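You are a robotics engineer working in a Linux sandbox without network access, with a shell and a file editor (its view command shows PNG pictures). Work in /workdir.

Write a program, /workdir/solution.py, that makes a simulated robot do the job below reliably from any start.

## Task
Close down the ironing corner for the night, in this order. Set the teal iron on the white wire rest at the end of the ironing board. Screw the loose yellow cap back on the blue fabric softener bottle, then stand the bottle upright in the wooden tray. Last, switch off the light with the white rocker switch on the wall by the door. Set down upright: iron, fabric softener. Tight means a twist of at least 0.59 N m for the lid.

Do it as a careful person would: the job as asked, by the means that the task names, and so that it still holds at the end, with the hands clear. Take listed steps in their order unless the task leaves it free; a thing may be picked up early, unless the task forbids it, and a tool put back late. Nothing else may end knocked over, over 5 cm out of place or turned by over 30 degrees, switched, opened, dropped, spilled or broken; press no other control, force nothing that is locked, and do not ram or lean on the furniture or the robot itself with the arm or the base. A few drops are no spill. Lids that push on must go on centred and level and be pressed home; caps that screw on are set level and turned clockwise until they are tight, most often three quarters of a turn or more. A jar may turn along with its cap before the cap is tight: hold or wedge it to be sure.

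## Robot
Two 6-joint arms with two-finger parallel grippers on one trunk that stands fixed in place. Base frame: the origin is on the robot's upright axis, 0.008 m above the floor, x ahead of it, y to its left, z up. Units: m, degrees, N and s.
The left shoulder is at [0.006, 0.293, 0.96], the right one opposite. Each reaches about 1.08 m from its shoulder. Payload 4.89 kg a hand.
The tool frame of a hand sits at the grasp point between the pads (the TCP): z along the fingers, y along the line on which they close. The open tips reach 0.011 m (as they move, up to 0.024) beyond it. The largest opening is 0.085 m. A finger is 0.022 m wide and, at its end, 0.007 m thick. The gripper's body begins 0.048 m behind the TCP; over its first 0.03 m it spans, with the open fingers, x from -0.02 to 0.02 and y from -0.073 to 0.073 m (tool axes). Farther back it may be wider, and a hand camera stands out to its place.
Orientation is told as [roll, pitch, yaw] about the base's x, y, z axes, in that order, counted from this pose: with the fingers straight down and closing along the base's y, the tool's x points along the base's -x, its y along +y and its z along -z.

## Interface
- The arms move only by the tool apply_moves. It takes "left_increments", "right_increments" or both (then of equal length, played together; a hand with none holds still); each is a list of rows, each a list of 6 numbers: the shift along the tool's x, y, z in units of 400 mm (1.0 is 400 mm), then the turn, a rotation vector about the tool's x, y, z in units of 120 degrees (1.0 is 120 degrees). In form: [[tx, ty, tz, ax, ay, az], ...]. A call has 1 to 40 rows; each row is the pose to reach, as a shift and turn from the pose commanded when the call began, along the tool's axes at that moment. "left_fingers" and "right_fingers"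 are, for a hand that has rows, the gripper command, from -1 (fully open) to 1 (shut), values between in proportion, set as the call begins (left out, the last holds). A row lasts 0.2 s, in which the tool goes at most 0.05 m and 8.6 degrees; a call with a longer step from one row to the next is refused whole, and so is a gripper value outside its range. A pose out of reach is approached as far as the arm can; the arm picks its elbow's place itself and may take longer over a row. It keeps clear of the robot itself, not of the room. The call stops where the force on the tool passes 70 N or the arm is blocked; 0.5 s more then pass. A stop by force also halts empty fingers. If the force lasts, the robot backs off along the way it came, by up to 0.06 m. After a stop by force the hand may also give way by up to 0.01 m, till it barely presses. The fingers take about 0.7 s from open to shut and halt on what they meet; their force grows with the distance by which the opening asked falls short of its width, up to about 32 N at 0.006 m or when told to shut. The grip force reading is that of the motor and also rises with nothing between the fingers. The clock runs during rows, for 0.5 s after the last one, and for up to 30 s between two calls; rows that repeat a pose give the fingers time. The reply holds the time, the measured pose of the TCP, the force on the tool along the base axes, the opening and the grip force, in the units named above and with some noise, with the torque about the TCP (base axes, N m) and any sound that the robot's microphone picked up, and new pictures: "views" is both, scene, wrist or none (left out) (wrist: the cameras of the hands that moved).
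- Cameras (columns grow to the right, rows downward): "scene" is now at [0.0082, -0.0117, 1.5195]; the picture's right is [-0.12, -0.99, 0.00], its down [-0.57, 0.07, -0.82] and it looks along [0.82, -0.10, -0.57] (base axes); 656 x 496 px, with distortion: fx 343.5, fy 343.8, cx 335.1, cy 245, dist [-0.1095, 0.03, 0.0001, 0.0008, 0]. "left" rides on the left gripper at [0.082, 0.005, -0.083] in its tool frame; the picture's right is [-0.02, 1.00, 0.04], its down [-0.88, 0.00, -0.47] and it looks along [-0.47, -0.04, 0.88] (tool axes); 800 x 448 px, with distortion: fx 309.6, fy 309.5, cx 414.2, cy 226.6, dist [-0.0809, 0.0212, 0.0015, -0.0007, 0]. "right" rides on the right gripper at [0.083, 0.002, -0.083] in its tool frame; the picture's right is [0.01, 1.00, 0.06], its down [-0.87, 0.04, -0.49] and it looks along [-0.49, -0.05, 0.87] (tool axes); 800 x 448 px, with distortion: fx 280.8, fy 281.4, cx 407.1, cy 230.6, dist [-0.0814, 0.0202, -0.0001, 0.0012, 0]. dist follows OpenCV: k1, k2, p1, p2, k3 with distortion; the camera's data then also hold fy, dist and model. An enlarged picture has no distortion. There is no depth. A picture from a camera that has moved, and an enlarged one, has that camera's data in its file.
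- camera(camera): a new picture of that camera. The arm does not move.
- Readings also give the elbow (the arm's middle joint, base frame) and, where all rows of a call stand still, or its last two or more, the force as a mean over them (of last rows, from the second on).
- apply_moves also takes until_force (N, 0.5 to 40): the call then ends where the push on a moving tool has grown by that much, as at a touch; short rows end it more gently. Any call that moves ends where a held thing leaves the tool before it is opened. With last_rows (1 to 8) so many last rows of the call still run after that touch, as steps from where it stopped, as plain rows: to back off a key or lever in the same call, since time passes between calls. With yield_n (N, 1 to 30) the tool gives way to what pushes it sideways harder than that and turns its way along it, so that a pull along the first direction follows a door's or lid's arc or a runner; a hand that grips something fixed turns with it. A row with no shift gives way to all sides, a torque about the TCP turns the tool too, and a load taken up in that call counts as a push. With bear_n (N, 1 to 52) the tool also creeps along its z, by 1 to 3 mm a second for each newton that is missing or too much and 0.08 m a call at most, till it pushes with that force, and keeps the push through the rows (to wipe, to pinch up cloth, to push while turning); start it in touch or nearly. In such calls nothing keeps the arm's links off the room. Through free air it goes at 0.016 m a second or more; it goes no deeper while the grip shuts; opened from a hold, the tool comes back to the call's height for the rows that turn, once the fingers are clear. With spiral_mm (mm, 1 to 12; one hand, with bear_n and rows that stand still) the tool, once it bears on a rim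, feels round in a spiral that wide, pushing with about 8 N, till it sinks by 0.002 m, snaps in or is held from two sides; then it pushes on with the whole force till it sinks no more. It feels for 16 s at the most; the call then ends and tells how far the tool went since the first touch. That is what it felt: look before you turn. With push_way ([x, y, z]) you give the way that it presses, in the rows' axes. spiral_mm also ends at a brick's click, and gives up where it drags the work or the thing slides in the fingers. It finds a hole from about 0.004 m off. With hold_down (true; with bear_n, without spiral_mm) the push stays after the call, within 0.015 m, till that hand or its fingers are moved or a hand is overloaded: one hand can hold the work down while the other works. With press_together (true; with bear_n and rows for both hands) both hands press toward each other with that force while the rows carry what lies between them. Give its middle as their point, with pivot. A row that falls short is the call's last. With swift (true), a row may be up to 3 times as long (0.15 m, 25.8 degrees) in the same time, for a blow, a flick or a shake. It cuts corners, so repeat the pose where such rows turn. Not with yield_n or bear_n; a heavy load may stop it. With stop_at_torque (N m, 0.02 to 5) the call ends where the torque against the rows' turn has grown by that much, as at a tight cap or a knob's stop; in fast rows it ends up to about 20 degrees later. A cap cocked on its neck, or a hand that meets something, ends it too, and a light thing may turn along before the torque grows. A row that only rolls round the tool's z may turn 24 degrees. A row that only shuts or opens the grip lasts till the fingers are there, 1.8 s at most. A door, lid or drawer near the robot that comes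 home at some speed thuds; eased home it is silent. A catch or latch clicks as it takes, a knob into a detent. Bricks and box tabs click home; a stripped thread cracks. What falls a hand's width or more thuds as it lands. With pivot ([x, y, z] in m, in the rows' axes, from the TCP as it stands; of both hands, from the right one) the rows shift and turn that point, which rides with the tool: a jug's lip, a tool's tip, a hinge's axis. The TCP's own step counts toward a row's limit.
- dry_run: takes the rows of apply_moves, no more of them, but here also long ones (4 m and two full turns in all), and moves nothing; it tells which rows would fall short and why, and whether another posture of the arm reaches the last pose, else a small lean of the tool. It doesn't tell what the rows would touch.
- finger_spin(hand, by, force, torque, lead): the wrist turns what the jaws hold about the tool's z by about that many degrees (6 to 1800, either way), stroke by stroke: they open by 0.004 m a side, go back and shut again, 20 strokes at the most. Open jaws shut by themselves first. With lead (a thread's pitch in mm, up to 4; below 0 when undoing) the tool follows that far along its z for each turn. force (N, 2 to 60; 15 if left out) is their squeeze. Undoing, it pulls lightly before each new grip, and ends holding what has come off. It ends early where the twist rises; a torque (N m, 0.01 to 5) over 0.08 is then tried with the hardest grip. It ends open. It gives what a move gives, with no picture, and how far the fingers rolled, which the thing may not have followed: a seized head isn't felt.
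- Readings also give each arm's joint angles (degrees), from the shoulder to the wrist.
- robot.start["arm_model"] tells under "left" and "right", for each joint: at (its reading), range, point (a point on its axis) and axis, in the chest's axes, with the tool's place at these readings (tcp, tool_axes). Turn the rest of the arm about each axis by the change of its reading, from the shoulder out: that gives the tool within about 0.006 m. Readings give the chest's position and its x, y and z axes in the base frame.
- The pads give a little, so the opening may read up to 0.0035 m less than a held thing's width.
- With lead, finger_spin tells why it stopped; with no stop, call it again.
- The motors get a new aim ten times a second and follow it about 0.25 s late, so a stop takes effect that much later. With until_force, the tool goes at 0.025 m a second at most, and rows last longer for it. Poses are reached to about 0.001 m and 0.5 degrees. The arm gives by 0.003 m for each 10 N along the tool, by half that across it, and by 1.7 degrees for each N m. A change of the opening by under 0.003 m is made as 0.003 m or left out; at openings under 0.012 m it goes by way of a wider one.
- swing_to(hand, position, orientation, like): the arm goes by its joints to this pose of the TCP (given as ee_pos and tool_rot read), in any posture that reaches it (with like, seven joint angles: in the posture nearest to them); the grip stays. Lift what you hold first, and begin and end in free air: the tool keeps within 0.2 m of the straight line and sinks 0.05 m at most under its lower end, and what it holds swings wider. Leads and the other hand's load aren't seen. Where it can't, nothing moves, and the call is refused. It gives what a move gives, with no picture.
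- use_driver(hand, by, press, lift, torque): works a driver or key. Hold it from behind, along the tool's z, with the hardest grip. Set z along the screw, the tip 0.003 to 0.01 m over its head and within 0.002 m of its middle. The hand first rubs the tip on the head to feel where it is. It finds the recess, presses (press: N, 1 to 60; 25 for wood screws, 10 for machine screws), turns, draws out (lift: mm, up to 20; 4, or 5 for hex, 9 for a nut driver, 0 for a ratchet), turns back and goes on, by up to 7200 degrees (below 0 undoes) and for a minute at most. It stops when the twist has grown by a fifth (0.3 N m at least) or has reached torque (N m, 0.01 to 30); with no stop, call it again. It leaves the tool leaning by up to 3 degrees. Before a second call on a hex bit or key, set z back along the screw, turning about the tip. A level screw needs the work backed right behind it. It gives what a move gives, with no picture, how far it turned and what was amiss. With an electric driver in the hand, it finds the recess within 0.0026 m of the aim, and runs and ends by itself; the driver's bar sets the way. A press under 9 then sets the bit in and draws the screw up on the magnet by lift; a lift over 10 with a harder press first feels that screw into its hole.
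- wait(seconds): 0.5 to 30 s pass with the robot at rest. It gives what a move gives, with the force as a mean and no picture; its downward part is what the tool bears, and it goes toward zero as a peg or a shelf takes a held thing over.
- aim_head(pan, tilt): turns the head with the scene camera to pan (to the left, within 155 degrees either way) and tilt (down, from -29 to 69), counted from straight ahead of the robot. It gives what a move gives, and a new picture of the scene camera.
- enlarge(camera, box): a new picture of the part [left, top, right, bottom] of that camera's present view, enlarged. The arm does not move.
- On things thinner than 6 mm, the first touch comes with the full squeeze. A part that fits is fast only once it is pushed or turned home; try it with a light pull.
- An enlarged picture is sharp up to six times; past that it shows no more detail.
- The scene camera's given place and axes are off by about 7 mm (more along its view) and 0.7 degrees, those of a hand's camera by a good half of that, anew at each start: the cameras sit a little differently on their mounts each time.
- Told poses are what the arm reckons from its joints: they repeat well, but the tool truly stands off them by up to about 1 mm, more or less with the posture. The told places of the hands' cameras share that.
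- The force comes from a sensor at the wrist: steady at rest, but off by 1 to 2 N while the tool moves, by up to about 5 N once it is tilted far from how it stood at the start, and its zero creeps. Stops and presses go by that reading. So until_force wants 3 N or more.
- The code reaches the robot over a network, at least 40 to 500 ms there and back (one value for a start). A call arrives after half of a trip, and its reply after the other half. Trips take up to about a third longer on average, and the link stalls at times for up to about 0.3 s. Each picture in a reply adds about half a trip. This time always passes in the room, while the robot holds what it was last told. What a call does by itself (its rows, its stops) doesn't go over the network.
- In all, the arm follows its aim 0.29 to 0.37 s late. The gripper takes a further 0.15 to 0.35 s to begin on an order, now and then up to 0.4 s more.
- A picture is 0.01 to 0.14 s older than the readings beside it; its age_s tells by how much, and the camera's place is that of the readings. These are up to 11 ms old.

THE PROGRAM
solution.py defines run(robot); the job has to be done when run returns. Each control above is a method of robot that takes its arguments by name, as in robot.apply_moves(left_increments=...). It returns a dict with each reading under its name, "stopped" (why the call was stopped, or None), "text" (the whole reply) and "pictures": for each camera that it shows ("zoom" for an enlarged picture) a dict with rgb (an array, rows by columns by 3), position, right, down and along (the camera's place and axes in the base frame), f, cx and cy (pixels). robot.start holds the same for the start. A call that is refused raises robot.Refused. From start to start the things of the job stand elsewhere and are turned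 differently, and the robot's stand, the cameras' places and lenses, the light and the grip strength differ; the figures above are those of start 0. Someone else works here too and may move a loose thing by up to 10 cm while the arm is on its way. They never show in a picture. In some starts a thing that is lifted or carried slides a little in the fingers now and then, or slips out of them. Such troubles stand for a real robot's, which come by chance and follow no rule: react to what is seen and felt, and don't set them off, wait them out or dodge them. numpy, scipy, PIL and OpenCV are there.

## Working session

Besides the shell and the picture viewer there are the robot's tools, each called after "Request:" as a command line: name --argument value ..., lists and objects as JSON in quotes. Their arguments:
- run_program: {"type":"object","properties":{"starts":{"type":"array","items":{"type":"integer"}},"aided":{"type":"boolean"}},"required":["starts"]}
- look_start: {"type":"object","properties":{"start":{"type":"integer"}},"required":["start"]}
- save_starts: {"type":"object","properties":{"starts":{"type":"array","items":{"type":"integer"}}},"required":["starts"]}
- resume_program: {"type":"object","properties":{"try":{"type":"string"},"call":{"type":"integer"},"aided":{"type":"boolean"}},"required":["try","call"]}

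Start 0 reads:
time_s: 0.0
left_ee_pos: [0.3586, 0.1482, 1.3289]
left_tool_rot: [0.0, 0.0, 0.0]
left_ft_force: [0.0, 0.0, 0.0]
left_wrist_torque: [0.0, 0.0, 0.0]
left_grip_width: 0.0853
left_finger_force: 0.1
left_joint angles: [22.9, -8.4, 0.0, 69.3, 61.0, 90.0, 22.9]
left_elbow: [-0.0, 0.4381, 1.38]
right_ee_pos: [0.3627, -0.1379, 1.3295]
right_tool_rot: [0.0, -0.1, 0.1]
right_ft_force: [0.0, 0.0, 0.0]
right_wrist_torque: [0.0, 0.0, 0.0]
right_grip_width: 0.0853
right_finger_force: 0.1
right_joint angles: [24.1, -7.1, 0.0, 68.2, 61.2, 90.0, 24.0]
right_elbow: [0.0092, -0.4352, 1.382]
chest position: [0.0, -0.0, 0.96]
chest axes: [[1.0, 0.0004, 0.0], [-0.0004, 1.0, 0.0], [0.0, 0.0, 1.0]]
head pan, tilt: [-7.0, 34.8]
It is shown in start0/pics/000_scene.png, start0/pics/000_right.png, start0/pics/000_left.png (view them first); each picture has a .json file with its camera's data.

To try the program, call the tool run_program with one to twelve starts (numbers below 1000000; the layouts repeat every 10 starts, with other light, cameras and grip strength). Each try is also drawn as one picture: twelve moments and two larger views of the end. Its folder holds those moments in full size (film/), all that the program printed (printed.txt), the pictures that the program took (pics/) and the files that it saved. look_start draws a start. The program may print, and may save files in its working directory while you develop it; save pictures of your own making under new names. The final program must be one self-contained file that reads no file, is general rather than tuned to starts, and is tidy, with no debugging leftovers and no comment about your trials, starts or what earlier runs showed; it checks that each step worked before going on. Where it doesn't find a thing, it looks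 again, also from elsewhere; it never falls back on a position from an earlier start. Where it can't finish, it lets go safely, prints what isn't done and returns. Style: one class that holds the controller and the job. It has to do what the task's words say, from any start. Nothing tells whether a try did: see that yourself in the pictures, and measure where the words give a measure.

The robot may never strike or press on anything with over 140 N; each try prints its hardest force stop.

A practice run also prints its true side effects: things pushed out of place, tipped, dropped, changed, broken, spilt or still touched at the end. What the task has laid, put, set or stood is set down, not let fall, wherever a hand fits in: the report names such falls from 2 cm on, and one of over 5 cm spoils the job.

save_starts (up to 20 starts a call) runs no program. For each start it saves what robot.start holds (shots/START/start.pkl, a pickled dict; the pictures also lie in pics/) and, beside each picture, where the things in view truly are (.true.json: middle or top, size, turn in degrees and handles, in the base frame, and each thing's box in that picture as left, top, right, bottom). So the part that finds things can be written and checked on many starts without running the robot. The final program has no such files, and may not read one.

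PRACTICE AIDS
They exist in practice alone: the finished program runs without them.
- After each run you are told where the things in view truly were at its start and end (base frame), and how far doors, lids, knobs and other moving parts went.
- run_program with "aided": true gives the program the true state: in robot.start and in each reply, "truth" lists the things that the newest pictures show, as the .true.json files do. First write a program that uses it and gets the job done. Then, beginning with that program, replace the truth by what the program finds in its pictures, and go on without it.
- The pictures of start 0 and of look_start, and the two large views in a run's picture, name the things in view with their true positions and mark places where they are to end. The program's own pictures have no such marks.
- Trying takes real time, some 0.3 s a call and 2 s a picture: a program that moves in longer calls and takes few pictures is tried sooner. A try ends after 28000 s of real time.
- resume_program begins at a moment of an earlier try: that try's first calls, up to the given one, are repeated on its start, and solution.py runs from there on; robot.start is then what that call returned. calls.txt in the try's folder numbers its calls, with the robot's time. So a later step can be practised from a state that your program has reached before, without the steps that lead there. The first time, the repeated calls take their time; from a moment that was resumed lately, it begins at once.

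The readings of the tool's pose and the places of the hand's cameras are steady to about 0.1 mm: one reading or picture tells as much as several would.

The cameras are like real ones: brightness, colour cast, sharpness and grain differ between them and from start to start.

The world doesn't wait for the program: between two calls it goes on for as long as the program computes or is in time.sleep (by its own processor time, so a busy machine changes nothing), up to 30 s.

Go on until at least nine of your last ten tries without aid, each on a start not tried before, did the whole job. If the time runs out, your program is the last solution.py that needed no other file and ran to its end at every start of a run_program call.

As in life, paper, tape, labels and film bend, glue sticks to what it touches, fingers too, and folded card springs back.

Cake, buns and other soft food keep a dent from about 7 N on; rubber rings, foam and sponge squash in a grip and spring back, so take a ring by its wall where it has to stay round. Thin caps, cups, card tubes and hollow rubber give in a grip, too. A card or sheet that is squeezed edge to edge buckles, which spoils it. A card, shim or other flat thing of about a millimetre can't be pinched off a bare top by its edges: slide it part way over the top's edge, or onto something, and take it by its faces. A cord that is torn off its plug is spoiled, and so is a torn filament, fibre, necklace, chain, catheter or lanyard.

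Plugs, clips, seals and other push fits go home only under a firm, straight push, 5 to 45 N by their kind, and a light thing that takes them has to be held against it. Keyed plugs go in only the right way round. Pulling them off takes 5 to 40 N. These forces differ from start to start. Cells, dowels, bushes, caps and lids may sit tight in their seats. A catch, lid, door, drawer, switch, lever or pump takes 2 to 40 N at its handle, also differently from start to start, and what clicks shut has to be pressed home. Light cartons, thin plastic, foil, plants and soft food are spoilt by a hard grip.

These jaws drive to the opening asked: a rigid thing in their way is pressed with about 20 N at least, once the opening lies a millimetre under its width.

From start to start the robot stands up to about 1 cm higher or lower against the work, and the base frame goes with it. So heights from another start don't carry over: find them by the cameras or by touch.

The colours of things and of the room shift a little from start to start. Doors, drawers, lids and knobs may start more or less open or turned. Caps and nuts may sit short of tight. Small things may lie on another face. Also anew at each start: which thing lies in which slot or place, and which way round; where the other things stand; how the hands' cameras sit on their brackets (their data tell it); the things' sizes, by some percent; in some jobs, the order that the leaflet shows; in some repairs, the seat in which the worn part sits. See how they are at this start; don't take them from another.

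```bash
cd /workdir; ls -laR . | head -50; cat start0/pics/*.json; nproc; free -g; python3 -c "import cv2, scipy, numpy; print(cv2.__version__, scipy.__version__, numpy.__version__)"
```

```text
.:
total 16
drwxr-xr-x  4 agent agent 4096 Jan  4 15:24 .
drwxr-xr-x 22 root  root  4096 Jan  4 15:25 ..
drwxr-xr-x  2 agent agent 4096 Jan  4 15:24 pics
drwxr-xr-x  3 agent agent 4096 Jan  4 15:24 start0

./pics:
total 8
drwxr-xr-x 2 agent agent 4096 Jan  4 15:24 .
drwxr-xr-x 4 agent agent 4096 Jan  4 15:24 ..

./start0:
total 12
drwxr-xr-x 3 agent agent 4096 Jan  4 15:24 .
drwxr-xr-x 4 agent agent 4096 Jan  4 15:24 ..
drwxr-xr-x 2 agent agent 4096 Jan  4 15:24 pics

./start0/pics:
total 1428
drwxr-xr-x 2 agent agent   4096 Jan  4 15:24 .
drwxr-xr-x 3 agent agent   4096 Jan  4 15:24 ..
-rw-r--r-- 1 agent agent    277 Jan  1  1970 000_left.json
-rw-r--r-- 1 agent agent 553973 Jan  1  1970 000_left.png
-rw-r--r-- 1 agent agent    280 Jan  1  1970 000_right.json
-rw-r--r-- 1 agent agent 438750 Jan  1  1970 000_right.png
-rw-r--r-- 1 agent agent    276 Jan  1  1970 000_scene.json
-rw-r--r-- 1 agent agent 440273 Jan  1  1970 000_scene.png
{"position": [0.2765, 0.1541, 1.4114], "right": [0.0151, 0.9992, -0.0356], "down": [0.8843, 0.0033, 0.467], "along": [0.4667, -0.0386, -0.8835], "f": 309.6, "cx": 414.2, "cy": 226.6, "fy": 309.5, "dist": [-0.0809, 0.0212, 0.0015, -0.0007, 0], "model": "radial", "age_s": 0.035}{"position": [0.2801, -0.1357, 1.4114], "right": [-0.0153, 0.9979, -0.0631], "down": [0.8686, 0.0445, 0.4936], "along": [0.4953, -0.0473, -0.8674], "f": 280.8, "cx": 407.1, "cy": 230.6, "fy": 281.4, "dist": [-0.0814, 0.0202, -0.0001, 0.0012, 0], "model": "radial", "age_s": 0.027}{"position": [0.0082, -0.0117, 1.5195], "right": [-0.1223, -0.9925, 0.0], "down": [-0.5659, 0.0697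, -0.8215], "along": [0.8153, -0.1005, -0.5702], "f": 343.5, "cx": 335.1, "cy": 245.0, "fy": 343.8, "dist": [-0.1095, 0.03, 0.0001, 0.0008, 0], "model": "radial", "age_s": 0.032}2
               total        used        free      shared  buff/cache   available
Mem:               3           0           3           0           0           3
Swap:              0           0           0
4.12.0 1.16.1 2.3.5
```

View /workdir/start0/pics/000_scene.png

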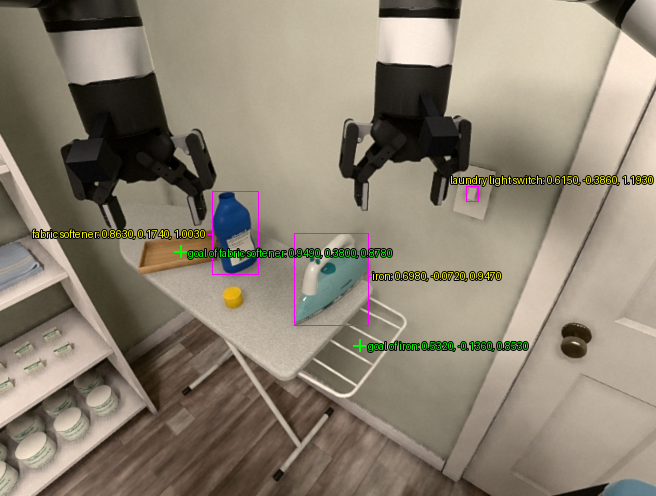

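View /workdir/start0/pics/000_right.png

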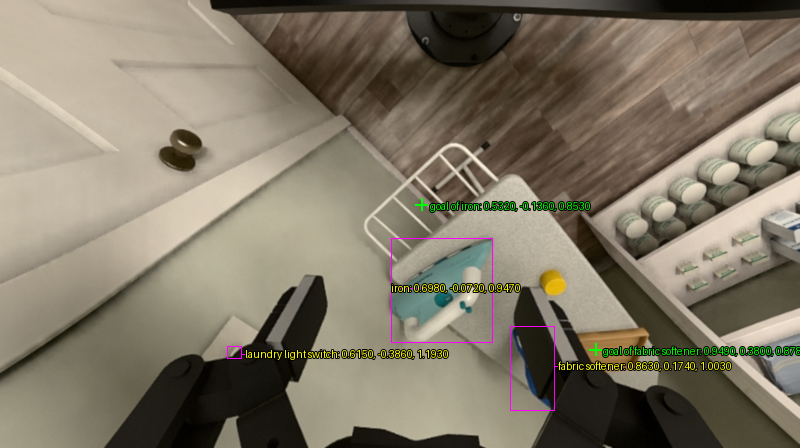

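View /workdir/start0/pics/000_left.png

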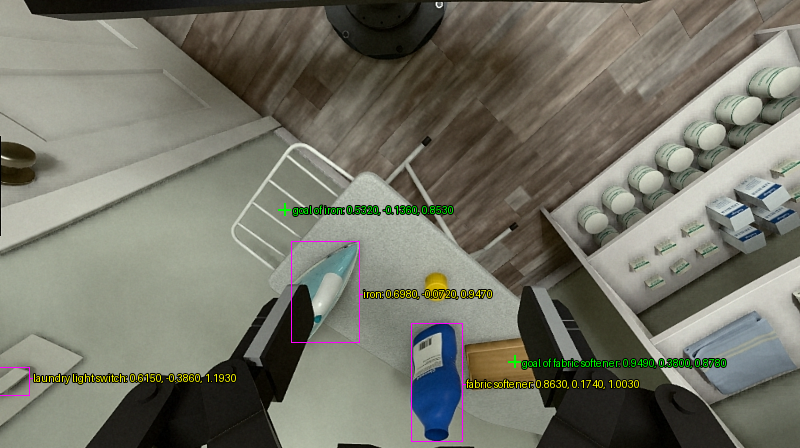

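Request:
save_starts --starts '[0,1,2,3,4,5,6,7,8,9,10,11,12,13,14,15,16,17,18,19]'

```text
shots/0: start.pkl, pics/000_scene.true.json, pics/000_right.true.json, pics/000_left.true.json
shots/1: start.pkl, pics/000_scene.true.json, pics/000_right.true.json, pics/000_left.true.json
shots/2: start.pkl, pics/000_scene.true.json, pics/000_right.true.json, pics/000_left.true.json
shots/3: start.pkl, pics/000_scene.true.json, pics/000_right.true.json, pics/000_left.true.json
shots/4: start.pkl, pics/000_scene.true.json, pics/000_right.true.json, pics/000_left.true.json
shots/5: start.pkl, pics/000_scene.true.json, pics/000_right.true.json, pics/000_left.true.json
shots/6: start.pkl, pics/000_scene.true.json, pics/000_right.true.json, pics/000_left.true.json
shots/7: start.pkl, pics/000_scene.true.json, pics/000_right.true.json, pics/000_left.true.json
shots/8: start.pkl, pics/000_scene.true.json, pics/000_right.true.json, pics/000_left.true.json
shots/9: start.pkl, pics/000_scene.true.json, pics/000_right.true.json, pics/000_left.true.json
shots/10: start.pkl, pics/000_scene.true.json, pics/000_right.true.json, pics/000_left.true.json
shots/11: start.pkl, pics/000_scene.true.json, pics/000_right.true.json, pics/000_left.true.json
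shots/12: start.pkl, pics/000_scene.true.json, pics/000_right.true.json, pics/000_left.true.json
shots/13: start.pkl, pics/000_scene.true.json, pics/000_right.true.json, pics/000_left.true.json
shots/14: start.pkl, pics/000_scene.true.json, pics/000_right.true.json, pics/000_left.true.json
shots/15: start.pkl, pics/000_scene.true.json, pics/000_right.true.json, pics/000_left.true.json
shots/16: start.pkl, pics/000_scene.true.json, pics/000_right.true.json, pics/000_left.true.json
shots/17: start.pkl, pics/000_scene.true.json, pics/000_right.true.json, pics/000_left.true.json
shots/18: start.pkl, pics/000_scene.true.json, pics/000_right.true.json, pics/000_left.true.json
shots/19: start.pkl, pics/000_scene.true.json, pics/000_right.true.json, pics/000_left.true.json
```

```bash
cd /workdir; ls shots shots/0 shots/0/pics; cat shots/0/pics/*scene*.true.json
```

```text
shots:
0
1
10
11
12
13
14
15
16
17
18
19
2
3
4
5
6
7
8
9

shots/0:
pics
start.pkl

shots/0/pics:
000_left.json
000_left.png
000_left.true.json
000_right.json
000_right.png
000_right.true.json
000_scene.json
000_scene.png
000_scene.true.json
{"time_s": 0.0, "things": [{"name": "iron", "centre": [0.698, -0.072, 0.947], "size": [0.28, 0.115, 0.151], "yaw": -40.0, "tilt": 0, "foot_top_z": [0.872, 1.023], "handles": [[0.705, -0.078, 1.001]], "box": [294, 233, 368, 325]}, {"name": "ironing board iron rest", "top": [0.532, -0.136, 0.853], "size": [0.1, 0.24], "yaw": 46.0}, {"name": "fabric softener", "centre": [0.863, 0.174, 1.003], "size": [0.112, 0.066, 0.263], "yaw": 129.0, "tilt": 0, "foot_top_z": [0.872, 1.135], "box": [212, 191, 258, 274]}, {"name": "guest amenity tray", "top": [0.949, 0.38, 0.878], "size": [0.218, 0.14], "yaw": -80.0}, {"name": "laundry light switch", "centre": [0.615, -0.386, 1.193], "handles":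 [[0.612, -0.382, 1.194]], "moves": "turns", "axis": [0.7, 0.72, 0.0], "pivot": [0.617, -0.387, 1.192], "now": 12.0, "shut_open": [-12.0, 12.0], "box": [466, 186, 478, 201]}]}
```

```bash
cd /workdir; python3 - <<'E'
import json,pickle,glob
for s in range(20):
    d=pickle.load(open(f'shots/{s}/start.pkl','rb'))
    T={}
    for c in ['scene','left','right']:
        for t in json.load(open(f'shots/{s}/pics/000_{c}.true.json'))['things']:
            T.setdefault(t['name'],t)
    print('==',s,d.get('head pan, tilt'),d['left_ee_pos'],d['right_ee_pos'])
    for t in T.values():
        print('   ',{k:v for k,v in t.items() if k not in('box',)})
d=pickle.load(open(f'shots/0/start.pkl','rb'))
for k,v in d.items():
    if k!='pictures': print(k,v)
print({k:v for k,v in d['pictures']['scene'].items() if k!='rgb'})
E
```

```text
== 0 [-7.0, 34.8] [0.3586, 0.1482, 1.3289] [0.3627, -0.1379, 1.3295]
    {'name': 'iron', 'centre': [0.698, -0.072, 0.947], 'size': [0.28, 0.115, 0.151], 'yaw': -40.0, 'tilt': 0, 'foot_top_z': [0.872, 1.023], 'handles': [[0.705, -0.078, 1.001]]}
    {'name': 'ironing board iron rest', 'top': [0.532, -0.136, 0.853], 'size': [0.1, 0.24], 'yaw': 46.0}
    {'name': 'fabric softener', 'centre': [0.863, 0.174, 1.003], 'size': [0.112, 0.066, 0.263], 'yaw': 129.0, 'tilt': 0, 'foot_top_z': [0.872, 1.135]}
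    {'name': 'guest amenity tray', 'top': [0.949, 0.38, 0.878], 'size': [0.218, 0.14], 'yaw': -80.0}
    {'name': 'laundry light switch', 'centre': [0.615, -0.386, 1.193], 'handles': [[0.612, -0.382, 1.194]], 'moves': 'turns', 'axis': [0.7, 0.72, 0.0], 'pivot': [0.617, -0.387, 1.192], 'now': 12.0, 'shut_open': [-12.0, 12.0]}
== 1 [-1.8, 48.6] [0.3347, 0.1958, 1.3406] [0.3633, -0.1358, 1.3403]
    {'name': 'iron', 'centre': [0.498, 0.057, 0.959], 'size': [0.28, 0.115, 0.151], 'yaw': 125.0, 'tilt': 0, 'foot_top_z': [0.883, 1.035], 'handles': [[0.492, 0.065, 1.012]]}
    {'name': 'ironing board iron rest', 'top': [0.457, -0.053, 0.864], 'size': [0.1, 0.24], 'yaw': 50.0}
    {'name': 'fabric softener', 'centre': [0.747, 0.155, 1.015], 'size': [0.112, 0.066, 0.263], 'yaw': -140.0, 'tilt': 0, 'foot_top_z': [0.883, 1.146]}
    {'name': 'guest amenity tray', 'top': [0.871, 0.388, 0.889], 'size': [0.21, 0.135], 'yaw': -87.0}
    {'name': 'laundry light switch', 'centre': [0.654, -0.28, 1.205], 'handles': [[0.651, -0.277, 1.206]], 'moves': 'turns', 'axis': [0.65, 0.76, 0.0], 'pivot': [0.656, -0.282, 1.204], 'now': 12.0, 'shut_open': [-12.0, 12.0]}
    {'name': 'iron heat dial', 'centre': [0.489, 0.069, 0.962], 'handles': [[0.489, 0.069, 0.963]], 'moves': 'turns', 'axis': [0.0, 0.0, -1.0], 'pivot': [0.489, 0.069, 0.957], 'now': 0.0, 'shut_open': [0.0, 270.0]}
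== 2 [-3.2, 40.8] [0.342, 0.1819, 1.3594] [0.3763, -0.0971, 1.3369]
    {'name': 'iron', 'centre': [0.524, 0.119, 0.955], 'size': [0.28, 0.115, 0.151], 'yaw': -57.0, 'tilt': 0, 'foot_top_z': [0.88, 1.031], 'handles': [[0.53, 0.111, 1.009]]}
    {'name': 'ironing board iron rest', 'top': [0.461, -0.038, 0.861], 'size': [0.1, 0.24], 'yaw': 48.0}
    {'name': 'fabric softener', 'centre': [0.707, 0.156, 1.011], 'size': [0.112, 0.066, 0.263], 'yaw': -75.0, 'tilt': 0, 'foot_top_z': [0.88, 1.143]}
    {'name': 'guest amenity tray', 'top': [0.842, 0.442, 0.886], 'size': [0.227, 0.15], 'yaw': -18.0}
    {'name': 'laundry light switch', 'centre': [0.663, -0.382, 1.201], 'handles': [[0.66, -0.379, 1.202]], 'moves': 'turns', 'axis': [0.67, 0.74, 0.0], 'pivot': [0.665, -0.383, 1.2], 'now': 12.0, 'shut_open': [-12.0, 12.0]}
    {'name': 'iron heat dial', 'centre': [0.532, 0.107, 0.959], 'handles': [[0.532, 0.107, 0.959]], 'moves': 'turns', 'axis': [0.0, 0.0, -1.0], 'pivot': [0.532, 0.107, 0.954], 'now': 0.0, 'shut_open': [0.0, 270.0]}
== 3 [-10.5, 47.2] [0.3674, 0.1258, 1.3419] [0.3379, -0.1911, 1.3791]
    {'name': 'iron', 'centre': [0.539, -0.089, 0.96], 'size': [0.28, 0.115, 0.151], 'yaw': 134.0, 'tilt': 0, 'foot_top_z': [0.885, 1.036], 'handles': [[0.532, -0.083, 1.014]]}
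    {'name': 'ironing board iron rest', 'top': [0.453, -0.193, 0.866], 'size': [0.1, 0.24], 'yaw': 39.0}
    {'name': 'fabric softener', 'centre': [0.719, 0.009, 1.016], 'size': [0.112, 0.066, 0.263], 'yaw': -138.0, 'tilt': 0, 'foot_top_z': [0.885, 1.148]}
    {'name': 'guest amenity tray', 'top': [0.859, 0.22, 0.891], 'size': [0.222, 0.134], 'yaw': -55.0}
    {'name': 'laundry light switch', 'centre': [0.585, -0.469, 1.206], 'handles': [[0.582, -0.465, 1.207]], 'moves': 'turns', 'axis': [0.78, 0.63, 0.0], 'pivot': [0.586, -0.471, 1.205], 'now': 12.0, 'shut_open': [-12.0, 12.0]}
== 4 [4.7, 40.8] [0.3392, 0.1891, 1.3293] [0.3812, -0.0741, 1.3557]
    {'name': 'iron', 'centre': [0.754, 0.028, 0.947], 'size': [0.28, 0.115, 0.151], 'yaw': -146.0, 'tilt': 0, 'foot_top_z': [0.872, 1.023], 'handles': [[0.746, 0.022, 1.001]]}
    {'name': 'ironing board iron rest', 'top': [0.541, -0.058, 0.853], 'size': [0.1, 0.24], 'yaw': 50.0}
    {'name': 'fabric softener', 'centre': [0.761, 0.4, 1.003], 'size': [0.112, 0.066, 0.263], 'yaw': 7.0, 'tilt': 0, 'foot_top_z': [0.872, 1.135]}
    {'name': 'guest amenity tray', 'top': [0.946, 0.3, 0.878], 'size': [0.236, 0.148], 'yaw': 58.0}
    {'name': 'laundry light switch', 'centre': [0.655, -0.387, 1.193], 'handles': [[0.651, -0.384, 1.194]], 'moves': 'turns', 'axis': [0.64, 0.77, 0.0], 'pivot': [0.656, -0.389, 1.192], 'now': 12.0, 'shut_open': [-12.0, 12.0]}
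== 5 [4.2, 42.6] [0.3684, 0.1224, 1.3317] [0.3626, -0.1385, 1.3308]
    {'name': 'iron', 'centre': [0.583, -0.01, 0.95], 'size': [0.28, 0.115, 0.151], 'yaw': -36.0, 'tilt': 0, 'foot_top_z': [0.875, 1.026], 'handles': [[0.591, -0.015, 1.004]]}
    {'name': 'ironing board iron rest', 'top': [0.482, -0.126, 0.856], 'size': [0.1, 0.24], 'yaw': 43.0}
    {'name': 'fabric softener', 'centre': [0.799, -0.041, 1.006], 'size': [0.112, 0.066, 0.263], 'yaw': 38.0, 'tilt': 0, 'foot_top_z': [0.875, 1.138]}
    {'name': 'guest amenity tray', 'top': [0.961, 0.38, 0.881], 'size': [0.243, 0.143], 'yaw': -21.0}
    {'name': 'laundry light switch', 'centre': [0.667, -0.36, 1.196], 'handles': [[0.664, -0.356, 1.197]], 'moves': 'turns', 'axis': [0.73, 0.68, 0.0], 'pivot': [0.669, -0.361, 1.195], 'now': 12.0, 'shut_open': [-12.0, 12.0]}
== 6 [-11.1, 46.1] [0.3701, 0.1182, 1.3813] [0.3335, -0.1981, 1.3463]
    {'name': 'iron', 'centre': [0.613, -0.069, 0.964], 'size': [0.28, 0.115, 0.151], 'yaw': -37.0, 'tilt': 0, 'foot_top_z': [0.889, 1.04], 'handles': [[0.621, -0.075, 1.018]]}
    {'name': 'ironing board iron rest', 'top': [0.484, -0.181, 0.87], 'size': [0.1, 0.24], 'yaw': 39.0}
    {'name': 'fabric softener', 'centre': [0.738, 0.008, 1.02], 'size': [0.112, 0.066, 0.263], 'yaw': -16.0, 'tilt': 0, 'foot_top_z': [0.889, 1.152]}
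    {'name': 'guest amenity tray', 'top': [0.863, 0.212, 0.894], 'size': [0.218, 0.142], 'yaw': -111.0}
    {'name': 'laundry light switch', 'centre': [0.644, -0.435, 1.21], 'handles': [[0.642, -0.431, 1.211]], 'moves': 'turns', 'axis': [0.77, 0.64, 0.0], 'pivot': [0.646, -0.436, 1.21], 'now': 12.0, 'shut_open': [-12.0, 12.0]}
== 7 [-3.9, 34.5] [0.3297, 0.2048, 1.3969] [0.3844, -0.0501, 1.3386]
    {'name': 'iron', 'centre': [0.695, 0.196, 0.957], 'size': [0.28, 0.115, 0.151], 'yaw': -41.0, 'tilt': 0, 'foot_top_z': [0.882, 1.033], 'handles': [[0.702, 0.19, 1.011]]}
    {'name': 'ironing board iron rest', 'top': [0.576, 0.057, 0.863], 'size': [0.1, 0.24], 'yaw': 51.0}
    {'name': 'fabric softener', 'centre': [0.805, 0.251, 1.013], 'size': [0.112, 0.066, 0.263], 'yaw': 130.0, 'tilt': 0, 'foot_top_z': [0.882, 1.145]}
    {'name': 'guest amenity tray', 'top': [1.007, 0.489, 0.888], 'size': [0.241, 0.135], 'yaw': -130.0}
    {'name': 'laundry light switch', 'centre': [0.671, -0.297, 1.203], 'handles': [[0.667, -0.295, 1.204]], 'moves': 'turns', 'axis': [0.63, 0.78, 0.0], 'pivot': [0.673, -0.299, 1.202], 'now': 12.0, 'shut_open': [-12.0, 12.0]}
== 8 [-2.7, 40.5] [0.3524, 0.1633, 1.3361] [0.3727, -0.1093, 1.3361]
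    {'name': 'iron', 'centre': [0.612, 0.003, 0.955], 'size': [0.28, 0.115, 0.151], 'yaw': 93.0, 'tilt': 0, 'foot_top_z': [0.879, 1.031], 'handles': [[0.611, 0.013, 1.008]]}
    {'name': 'ironing board iron rest', 'top': [0.459, -0.072, 0.86], 'size': [0.1, 0.24], 'yaw': 41.0}
    {'name': 'fabric softener', 'centre': [0.818, 0.186, 1.011], 'size': [0.112, 0.066, 0.263], 'yaw': -32.0, 'tilt': 0, 'foot_top_z': [0.879, 1.142]}
    {'name': 'guest amenity tray', 'top': [0.963, 0.447, 0.885], 'size': [0.219, 0.145], 'yaw': -150.0}
    {'name': 'laundry light switch', 'centre': [0.583, -0.402, 1.201], 'handles': [[0.58, -0.399, 1.202]], 'moves': 'turns', 'axis': [0.76, 0.65, 0.0], 'pivot': [0.585, -0.404, 1.2], 'now': 12.0, 'shut_open': [-12.0, 12.0]}
== 9 [-19.9, 49.0] [0.3562, 0.153, 1.3703] [0.3289, -0.2061, 1.3406]
    {'name': 'iron', 'centre': [0.579, -0.009, 0.96], 'size': [0.28, 0.115, 0.151], 'yaw': -61.0, 'tilt': 0, 'foot_top_z': [0.884, 1.035], 'handles': [[0.584, -0.018, 1.013]]}
    {'name': 'ironing board iron rest', 'top': [0.432, -0.124, 0.865], 'size': [0.1, 0.24], 'yaw': 40.0}
    {'name': 'fabric softener', 'centre': [0.719, 0.032, 1.015], 'size': [0.112, 0.066, 0.263], 'yaw': -34.0, 'tilt': 0, 'foot_top_z': [0.884, 1.147]}
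    {'name': 'guest amenity tray', 'top': [0.943, 0.169, 0.89], 'size': [0.213, 0.148], 'yaw': 144.0}
    {'name': 'laundry light switch', 'centre': [0.59, -0.38, 1.205], 'handles': [[0.587, -0.376, 1.206]], 'moves': 'turns', 'axis': [0.77, 0.64, 0.0], 'pivot': [0.591, -0.381, 1.205], 'now': 12.0, 'shut_open': [-12.0, 12.0]}
== 10 [-5.0, 42.9] [0.3561, 0.1564, 1.329] [0.3466, -0.1757, 1.3608]
    {'name': 'iron', 'centre': [0.698, -0.072, 0.947], 'size': [0.28, 0.115, 0.151], 'yaw': -40.0, 'tilt': 0, 'foot_top_z': [0.872, 1.023], 'handles': [[0.705, -0.078, 1.001]]}
    {'name': 'ironing board iron rest', 'top': [0.532, -0.136, 0.853], 'size': [0.1, 0.24], 'yaw': 46.0}
    {'name': 'fabric softener', 'centre': [0.863, 0.174, 1.003], 'size': [0.112, 0.066, 0.263], 'yaw': 129.0, 'tilt': 0, 'foot_top_z': [0.872, 1.135]}
    {'name': 'guest amenity tray', 'top': [0.949, 0.38, 0.878], 'size': [0.218, 0.14], 'yaw': -80.0}
    {'name': 'laundry light switch', 'centre': [0.615, -0.386, 1.193], 'handles': [[0.612, -0.382, 1.194]], 'moves': 'turns', 'axis': [0.7, 0.72, 0.0], 'pivot': [0.617, -0.387, 1.192], 'now': 12.0, 'shut_open': [-12.0, 12.0]}
== 11 [-5.5, 45.6] [0.3411, 0.1843, 1.3799] [0.3719, -0.1096, 1.3405]
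    {'name': 'iron', 'centre': [0.498, 0.057, 0.959], 'size': [0.28, 0.115, 0.151], 'yaw': 125.0, 'tilt': 0, 'foot_top_z': [0.883, 1.035], 'handles': [[0.492, 0.065, 1.012]]}
    {'name': 'ironing board iron rest', 'top': [0.457, -0.053, 0.864], 'size': [0.1, 0.24], 'yaw': 50.0}
    {'name': 'fabric softener', 'centre': [0.747, 0.155, 1.015], 'size': [0.112, 0.066, 0.263], 'yaw': -140.0, 'tilt': 0, 'foot_top_z': [0.883, 1.146]}
    {'name': 'guest amenity tray', 'top': [0.871, 0.388, 0.889], 'size': [0.21, 0.135], 'yaw': -87.0}
    {'name': 'laundry light switch', 'centre': [0.654, -0.28, 1.205], 'handles': [[0.651, -0.277, 1.206]], 'moves': 'turns', 'axis': [0.65, 0.76, 0.0], 'pivot': [0.656, -0.282, 1.204], 'now': 12.0, 'shut_open': [-12.0, 12.0]}
    {'name': 'iron heat dial', 'centre': [0.489, 0.069, 0.962], 'handles': [[0.489, 0.069, 0.963]], 'moves': 'turns', 'axis': [0.0, 0.0, -1.0], 'pivot': [0.489, 0.069, 0.957], 'now': 0.0, 'shut_open': [0.0, 270.0]}
== 12 [-7.2, 39.5] [0.3588, 0.1484, 1.3369] [0.3566, -0.1534, 1.3786]
    {'name': 'iron', 'centre': [0.524, 0.119, 0.955], 'size': [0.28, 0.115, 0.151], 'yaw': -57.0, 'tilt': 0, 'foot_top_z': [0.88, 1.031], 'handles': [[0.53, 0.111, 1.009]]}
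    {'name': 'ironing board iron rest', 'top': [0.461, -0.038, 0.861], 'size': [0.1, 0.24], 'yaw': 48.0}
    {'name': 'fabric softener', 'centre': [0.707, 0.156, 1.011], 'size': [0.112, 0.066, 0.263], 'yaw': -75.0, 'tilt': 0, 'foot_top_z': [0.88, 1.143]}
    {'name': 'guest amenity tray', 'top': [0.842, 0.442, 0.886], 'size': [0.227, 0.15], 'yaw': -18.0}
    {'name': 'laundry light switch', 'centre': [0.663, -0.382, 1.201], 'handles': [[0.66, -0.379, 1.202]], 'moves': 'turns', 'axis': [0.67, 0.74, 0.0], 'pivot': [0.665, -0.383, 1.2], 'now': 12.0, 'shut_open': [-12.0, 12.0]}
    {'name': 'iron heat dial', 'centre': [0.532, 0.107, 0.959], 'handles': [[0.532, 0.107, 0.959]], 'moves': 'turns', 'axis': [0.0, 0.0, -1.0], 'pivot': [0.532, 0.107, 0.954], 'now': 0.0, 'shut_open': [0.0, 270.0]}
== 13 [-7.3, 44.6] [0.3795, 0.0844, 1.3411] [0.3368, -0.1925, 1.3417]
    {'name': 'iron', 'centre': [0.539, -0.089, 0.96], 'size': [0.28, 0.115, 0.151], 'yaw': 134.0, 'tilt': 0, 'foot_top_z': [0.885, 1.036], 'handles': [[0.532, -0.083, 1.014]]}
    {'name': 'ironing board iron rest', 'top': [0.453, -0.193, 0.866], 'size': [0.1, 0.24], 'yaw': 39.0}
    {'name': 'fabric softener', 'centre': [0.719, 0.009, 1.016], 'size': [0.112, 0.066, 0.263], 'yaw': -138.0, 'tilt': 0, 'foot_top_z': [0.885, 1.148]}
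    {'name': 'guest amenity tray', 'top': [0.859, 0.22, 0.891], 'size': [0.222, 0.134], 'yaw': -55.0}
    {'name': 'laundry light switch', 'centre': [0.585, -0.469, 1.206], 'handles': [[0.582, -0.465, 1.207]], 'moves': 'turns', 'axis': [0.78, 0.63, 0.0], 'pivot': [0.586, -0.471, 1.205], 'now': 12.0, 'shut_open': [-12.0, 12.0]}
    {'name': 'iron heat dial', 'centre': [0.529, -0.079, 0.964], 'handles': [[0.529, -0.079, 0.964]], 'moves': 'turns', 'axis': [0.0, 0.0, -1.0], 'pivot': [0.529, -0.079, 0.959], 'now': 0.0, 'shut_open': [0.0, 270.0]}
== 14 [2.0, 41.3] [0.3212, 0.2176, 1.3605] [0.3658, -0.1285, 1.3546]
    {'name': 'iron', 'centre': [0.754, 0.028, 0.947], 'size': [0.28, 0.115, 0.151], 'yaw': -146.0, 'tilt': 0, 'foot_top_z': [0.872, 1.023], 'handles': [[0.746, 0.022, 1.001]]}
    {'name': 'ironing board iron rest', 'top': [0.541, -0.058, 0.853], 'size': [0.1, 0.24], 'yaw': 50.0}
    {'name': 'fabric softener', 'centre': [0.761, 0.4, 1.003], 'size': [0.112, 0.066, 0.263], 'yaw': 7.0, 'tilt': 0, 'foot_top_z': [0.872, 1.135]}
    {'name': 'guest amenity tray', 'top': [0.946, 0.3, 0.878], 'size': [0.236, 0.148], 'yaw': 58.0}
    {'name': 'laundry light switch', 'centre': [0.655, -0.387, 1.193], 'handles': [[0.651, -0.384, 1.194]], 'moves': 'turns', 'axis': [0.64, 0.77, 0.0], 'pivot': [0.656, -0.389, 1.192], 'now': 12.0, 'shut_open': [-12.0, 12.0]}
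== 15 [-8.0, 41.6] [0.3562, 0.1544, 1.3306] [0.3559, -0.1543, 1.3308]
    {'name': 'iron', 'centre': [0.583, -0.01, 0.95], 'size': [0.28, 0.115, 0.151], 'yaw': -36.0, 'tilt': 0, 'foot_top_z': [0.875, 1.026], 'handles': [[0.591, -0.015, 1.004]]}
    {'name': 'ironing board iron rest', 'top': [0.482, -0.126, 0.856], 'size': [0.1, 0.24], 'yaw': 43.0}
    {'name': 'fabric softener', 'centre': [0.799, -0.041, 1.006], 'size': [0.112, 0.066, 0.263], 'yaw': 38.0, 'tilt': 0, 'foot_top_z': [0.875, 1.138]}
    {'name': 'guest amenity tray', 'top': [0.961, 0.38, 0.881], 'size': [0.243, 0.143], 'yaw': -21.0}
== 16 [-0.1, 41.7] [0.3739, 0.1038, 1.3457] [0.3409, -0.1847, 1.387]
    {'name': 'iron', 'centre': [0.613, -0.069, 0.964], 'size': [0.28, 0.115, 0.151], 'yaw': -37.0, 'tilt': 0, 'foot_top_z': [0.889, 1.04], 'handles': [[0.621, -0.075, 1.018]]}
    {'name': 'ironing board iron rest', 'top': [0.484, -0.181, 0.87], 'size': [0.1, 0.24], 'yaw': 39.0}
    {'name': 'fabric softener', 'centre': [0.738, 0.008, 1.02], 'size': [0.112, 0.066, 0.263], 'yaw': -16.0, 'tilt': 0, 'foot_top_z': [0.889, 1.152]}
    {'name': 'guest amenity tray', 'top': [0.863, 0.212, 0.894], 'size': [0.218, 0.142], 'yaw': -111.0}
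    {'name': 'laundry light switch', 'centre': [0.644, -0.435, 1.21], 'handles': [[0.642, -0.431, 1.211]], 'moves': 'turns', 'axis': [0.77, 0.64, 0.0], 'pivot': [0.646, -0.436, 1.21], 'now': 12.0, 'shut_open': [-12.0, 12.0]}
== 17 [-6.6, 33.9] [0.3332, 0.1984, 1.3385] [0.3823, -0.0678, 1.3386]
    {'name': 'iron', 'centre': [0.695, 0.196, 0.957], 'size': [0.28, 0.115, 0.151], 'yaw': -41.0, 'tilt': 0, 'foot_top_z': [0.882, 1.033], 'handles': [[0.702, 0.19, 1.011]]}
    {'name': 'ironing board iron rest', 'top': [0.576, 0.057, 0.863], 'size': [0.1, 0.24], 'yaw': 51.0}
    {'name': 'fabric softener', 'centre': [0.805, 0.251, 1.013], 'size': [0.112, 0.066, 0.263], 'yaw': 130.0, 'tilt': 0, 'foot_top_z': [0.882, 1.145]}
    {'name': 'guest amenity tray', 'top': [1.007, 0.489, 0.888], 'size': [0.241, 0.135], 'yaw': -130.0}
    {'name': 'laundry light switch', 'centre': [0.671, -0.297, 1.203], 'handles': [[0.667, -0.295, 1.204]], 'moves': 'turns', 'axis': [0.63, 0.78, 0.0], 'pivot': [0.673, -0.299, 1.202], 'now': 12.0, 'shut_open': [-12.0, 12.0]}
== 18 [-3.9, 40.7] [0.3473, 0.173, 1.3365] [0.3727, -0.1072, 1.3367]
    {'name': 'iron', 'centre': [0.612, 0.003, 0.955], 'size': [0.28, 0.115, 0.151], 'yaw': 93.0, 'tilt': 0, 'foot_top_z': [0.879, 1.031], 'handles': [[0.611, 0.013, 1.008]]}
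    {'name': 'ironing board iron rest', 'top': [0.459, -0.072, 0.86], 'size': [0.1, 0.24], 'yaw': 41.0}
    {'name': 'fabric softener', 'centre': [0.818, 0.186, 1.011], 'size': [0.112, 0.066, 0.263], 'yaw': -32.0, 'tilt': 0, 'foot_top_z': [0.879, 1.142]}
    {'name': 'guest amenity tray', 'top': [0.963, 0.447, 0.885], 'size': [0.219, 0.145], 'yaw': -150.0}
    {'name': 'laundry light switch', 'centre': [0.583, -0.402, 1.201], 'handles': [[0.58, -0.399, 1.202]], 'moves': 'turns', 'axis': [0.76, 0.65, 0.0], 'pivot': [0.585, -0.404, 1.2], 'now': 12.0, 'shut_open': [-12.0, 12.0]}
== 19 [-16.0, 41.4] [0.3568, 0.1524, 1.3409] [0.3399, -0.1872, 1.3406]
    {'name': 'iron', 'centre': [0.579, -0.009, 0.96], 'size': [0.28, 0.115, 0.151], 'yaw': -61.0, 'tilt': 0, 'foot_top_z': [0.884, 1.035], 'handles': [[0.584, -0.018, 1.013]]}
    {'name': 'ironing board iron rest', 'top': [0.432, -0.124, 0.865], 'size': [0.1, 0.24], 'yaw': 40.0}
    {'name': 'fabric softener', 'centre': [0.719, 0.032, 1.015], 'size': [0.112, 0.066, 0.263], 'yaw': -34.0, 'tilt': 0, 'foot_top_z': [0.884, 1.147]}
    {'name': 'guest amenity tray', 'top': [0.943, 0.169, 0.89], 'size': [0.213, 0.148], 'yaw': 144.0}
    {'name': 'laundry light switch', 'centre': [0.59, -0.38, 1.205], 'handles': [[0.587, -0.376, 1.206]], 'moves': 'turns', 'axis': [0.77, 0.64, 0.0], 'pivot': [0.591, -0.381, 1.205], 'now': 12.0, 'shut_open': [-12.0, 12.0]}
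stopped None
text time_s: 0.0
left_ee_pos: [0.3586, 0.1482, 1.3289]
left_tool_rot: [0.0, 0.0, 0.0]
left_ft_force: [0.0, 0.0, 0.0]
left_wrist_torque: [0.0, 0.0, 0.0]
left_grip_width: 0.0853
left_finger_force: 0.1
left_joint angles: [22.9, -8.4, 0.0, 69.3, 61.0, 90.0, 22.9]
left_elbow: [-0.0, 0.4381, 1.38]
right_ee_pos: [0.3627, -0.1379, 1.3295]
right_tool_rot: [0.0, -0.1, 0.1]
right_ft_force: [0.0, 0.0, 0.0]
right_wrist_torque: [0.0, 0.0, 0.0]
right_grip_width: 0.0853
right_finger_force: 0.1
right_joint angles: [24.1, -7.1, 0.0, 68.2, 61.2, 90.0, 24.0]
right_elbow: [0.0092, -0.4352, 1.382]
chest position: [0.0, -0.0, 0.96]
chest axes: [[1.0, 0.0004, 0.0], [-0.0004, 1.0, 0.0], [0.0, 0.0, 1.0]]
head pan, tilt: [-7.0, 34.8]
time_s 0.0
left_ee_pos [0.3586, 0.1482, 1.3289]
left_tool_rot [0.0, 0.0, 0.0]
left_ft_force [0.0, 0.0, 0.0]
left_wrist_torque [0.0, 0.0, 0.0]
left_grip_width 0.0853
left_finger_force 0.1
left_joint angles [22.9, -8.4, 0.0, 69.3, 61.0, 90.0, 22.9]
left_elbow [-0.0, 0.4381, 1.38]
right_ee_pos [0.3627, -0.1379, 1.3295]
right_tool_rot [0.0, -0.1, 0.1]
right_ft_force [0.0, 0.0, 0.0]
right_wrist_torque [0.0, 0.0, 0.0]
right_grip_width 0.0853
right_finger_force 0.1
right_joint angles [24.1, -7.1, 0.0, 68.2, 61.2, 90.0, 24.0]
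right_elbow [0.0092, -0.4352, 1.382]
chest position [0.0, -0.0, 0.96]
chest axes [[1.0, 0.0004, 0.0], [-0.0004, 1.0, 0.0], [0.0, 0.0, 1.0]]
head pan, tilt [-7.0, 34.8]
arm_model {'left': {'at': [22.93, -8.37, 0.0, 69.3, 60.96, 90.0, 22.95], 'range': [[-170.0, 170.0], [-95.0, 112.0], [0.0, 0.0], [2.0, 164.0], [-66.0, 273.0], [-170.0, 170.0], [-175.0, 175.0]], 'point': [[0.06, 0.42, 0.0], [0.0062, 0.2929, 0.0], [0.0062, 0.2929, 0.0], [0.0003, 0.4376, 0.4205], [0.3159, 0.3041, 0.6109], [0.2664, 0.1872, 0.6109], [0.3585, 0.1482, 0.511]], 'axis': [[0.0, 0.0, -1.0], [0.3897, 0.921, 0.0], [0.0, 0.0, 0.0], [0.3897, 0.921, 0.0], [-0.3897, -0.921, 0.0], [0.921, -0.3897, 0.0004], [-0.0003, 0.0001, 1.0]], 'slides': [False, False, False, False, False, False, False], 'tcp': [0.3586, 0.1482, 0.3689], 'tool_axes': [[-1.0, -0.0003, -0.0003], [-0.0003, 1.0, -0.0001], [0.0003, -0.0001, -1.0]]}, 'right': {'at': [24.08, -7.09, 0.0, 68.18, 61.21, 90.05, 24.04], 'range': [[-170.0, 170.0], [-95.0, 112.0], [0.0, 0.0], [2.0, 164.0], [-66.0, 273.0], [-170.0, 170.0], [-175.0, 175.0]], 'point': [[0.06, -0.42, 0.0], [0.0037, -0.294, 0.0], [0.0037, -0.294, 0.0], [0.0093, -0.435, 0.4218], [0.3226, -0.295, 0.6113], [0.2707, -0.179, 0.6113], [0.3622, -0.1382, 0.5115]], 'axis': [[0.0, 0.0, 1.0], [-0.4081, 0.9129, 0.0], [0.0, 0.0, 0.0], [-0.4081, 0.9129, 0.0], [0.4081, -0.9129, 0.0], [-0.9129, -0.4081, -0.0021], [0.0022, 0.0001, -1.0]], 'slides': [False, False, False, False, False, False, False], 'tcp': [0.3626, -0.1382, 0.3694], 'tool_axes': [[-1.0, -0.0008, -0.0022], [-0.0008, 1.0, 0.0001], [0.0022, 0.0001, -1.0]]}}
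{'position': array([ 0.0082, -0.0117,  1.5195]), 'right': array([-0.1223, -0.9925,  0.    ]), 'down': array([-0.5659,  0.0697, -0.8215]), 'along': array([ 0.8153, -0.1005, -0.5702]), 'f': 343.5, 'cx': 335.1, 'cy': 245.0, 'fy': 343.8, 'dist': array([-1.095e-01,  3.000e-02,  1.000e-04,  8.000e-04,  0.000e+00]), 'model': 'radial', 'age_s': 0.032}
```

```bash
cd /workdir; mkdir -p v; python3 - <<'E'
import cv2,numpy as np
for k,(a,b) in enumerate([(0,6),(6,12)]):
    ims=[cv2.imread(f'shots/{s}/pics/000_scene.png') for s in range(a,b)]
    cv2.imwrite(f'v/m{k}.png',np.vstack([np.hstack(ims[:3]),np.hstack(ims[3:])]))
E
```

```text
(no output)
```

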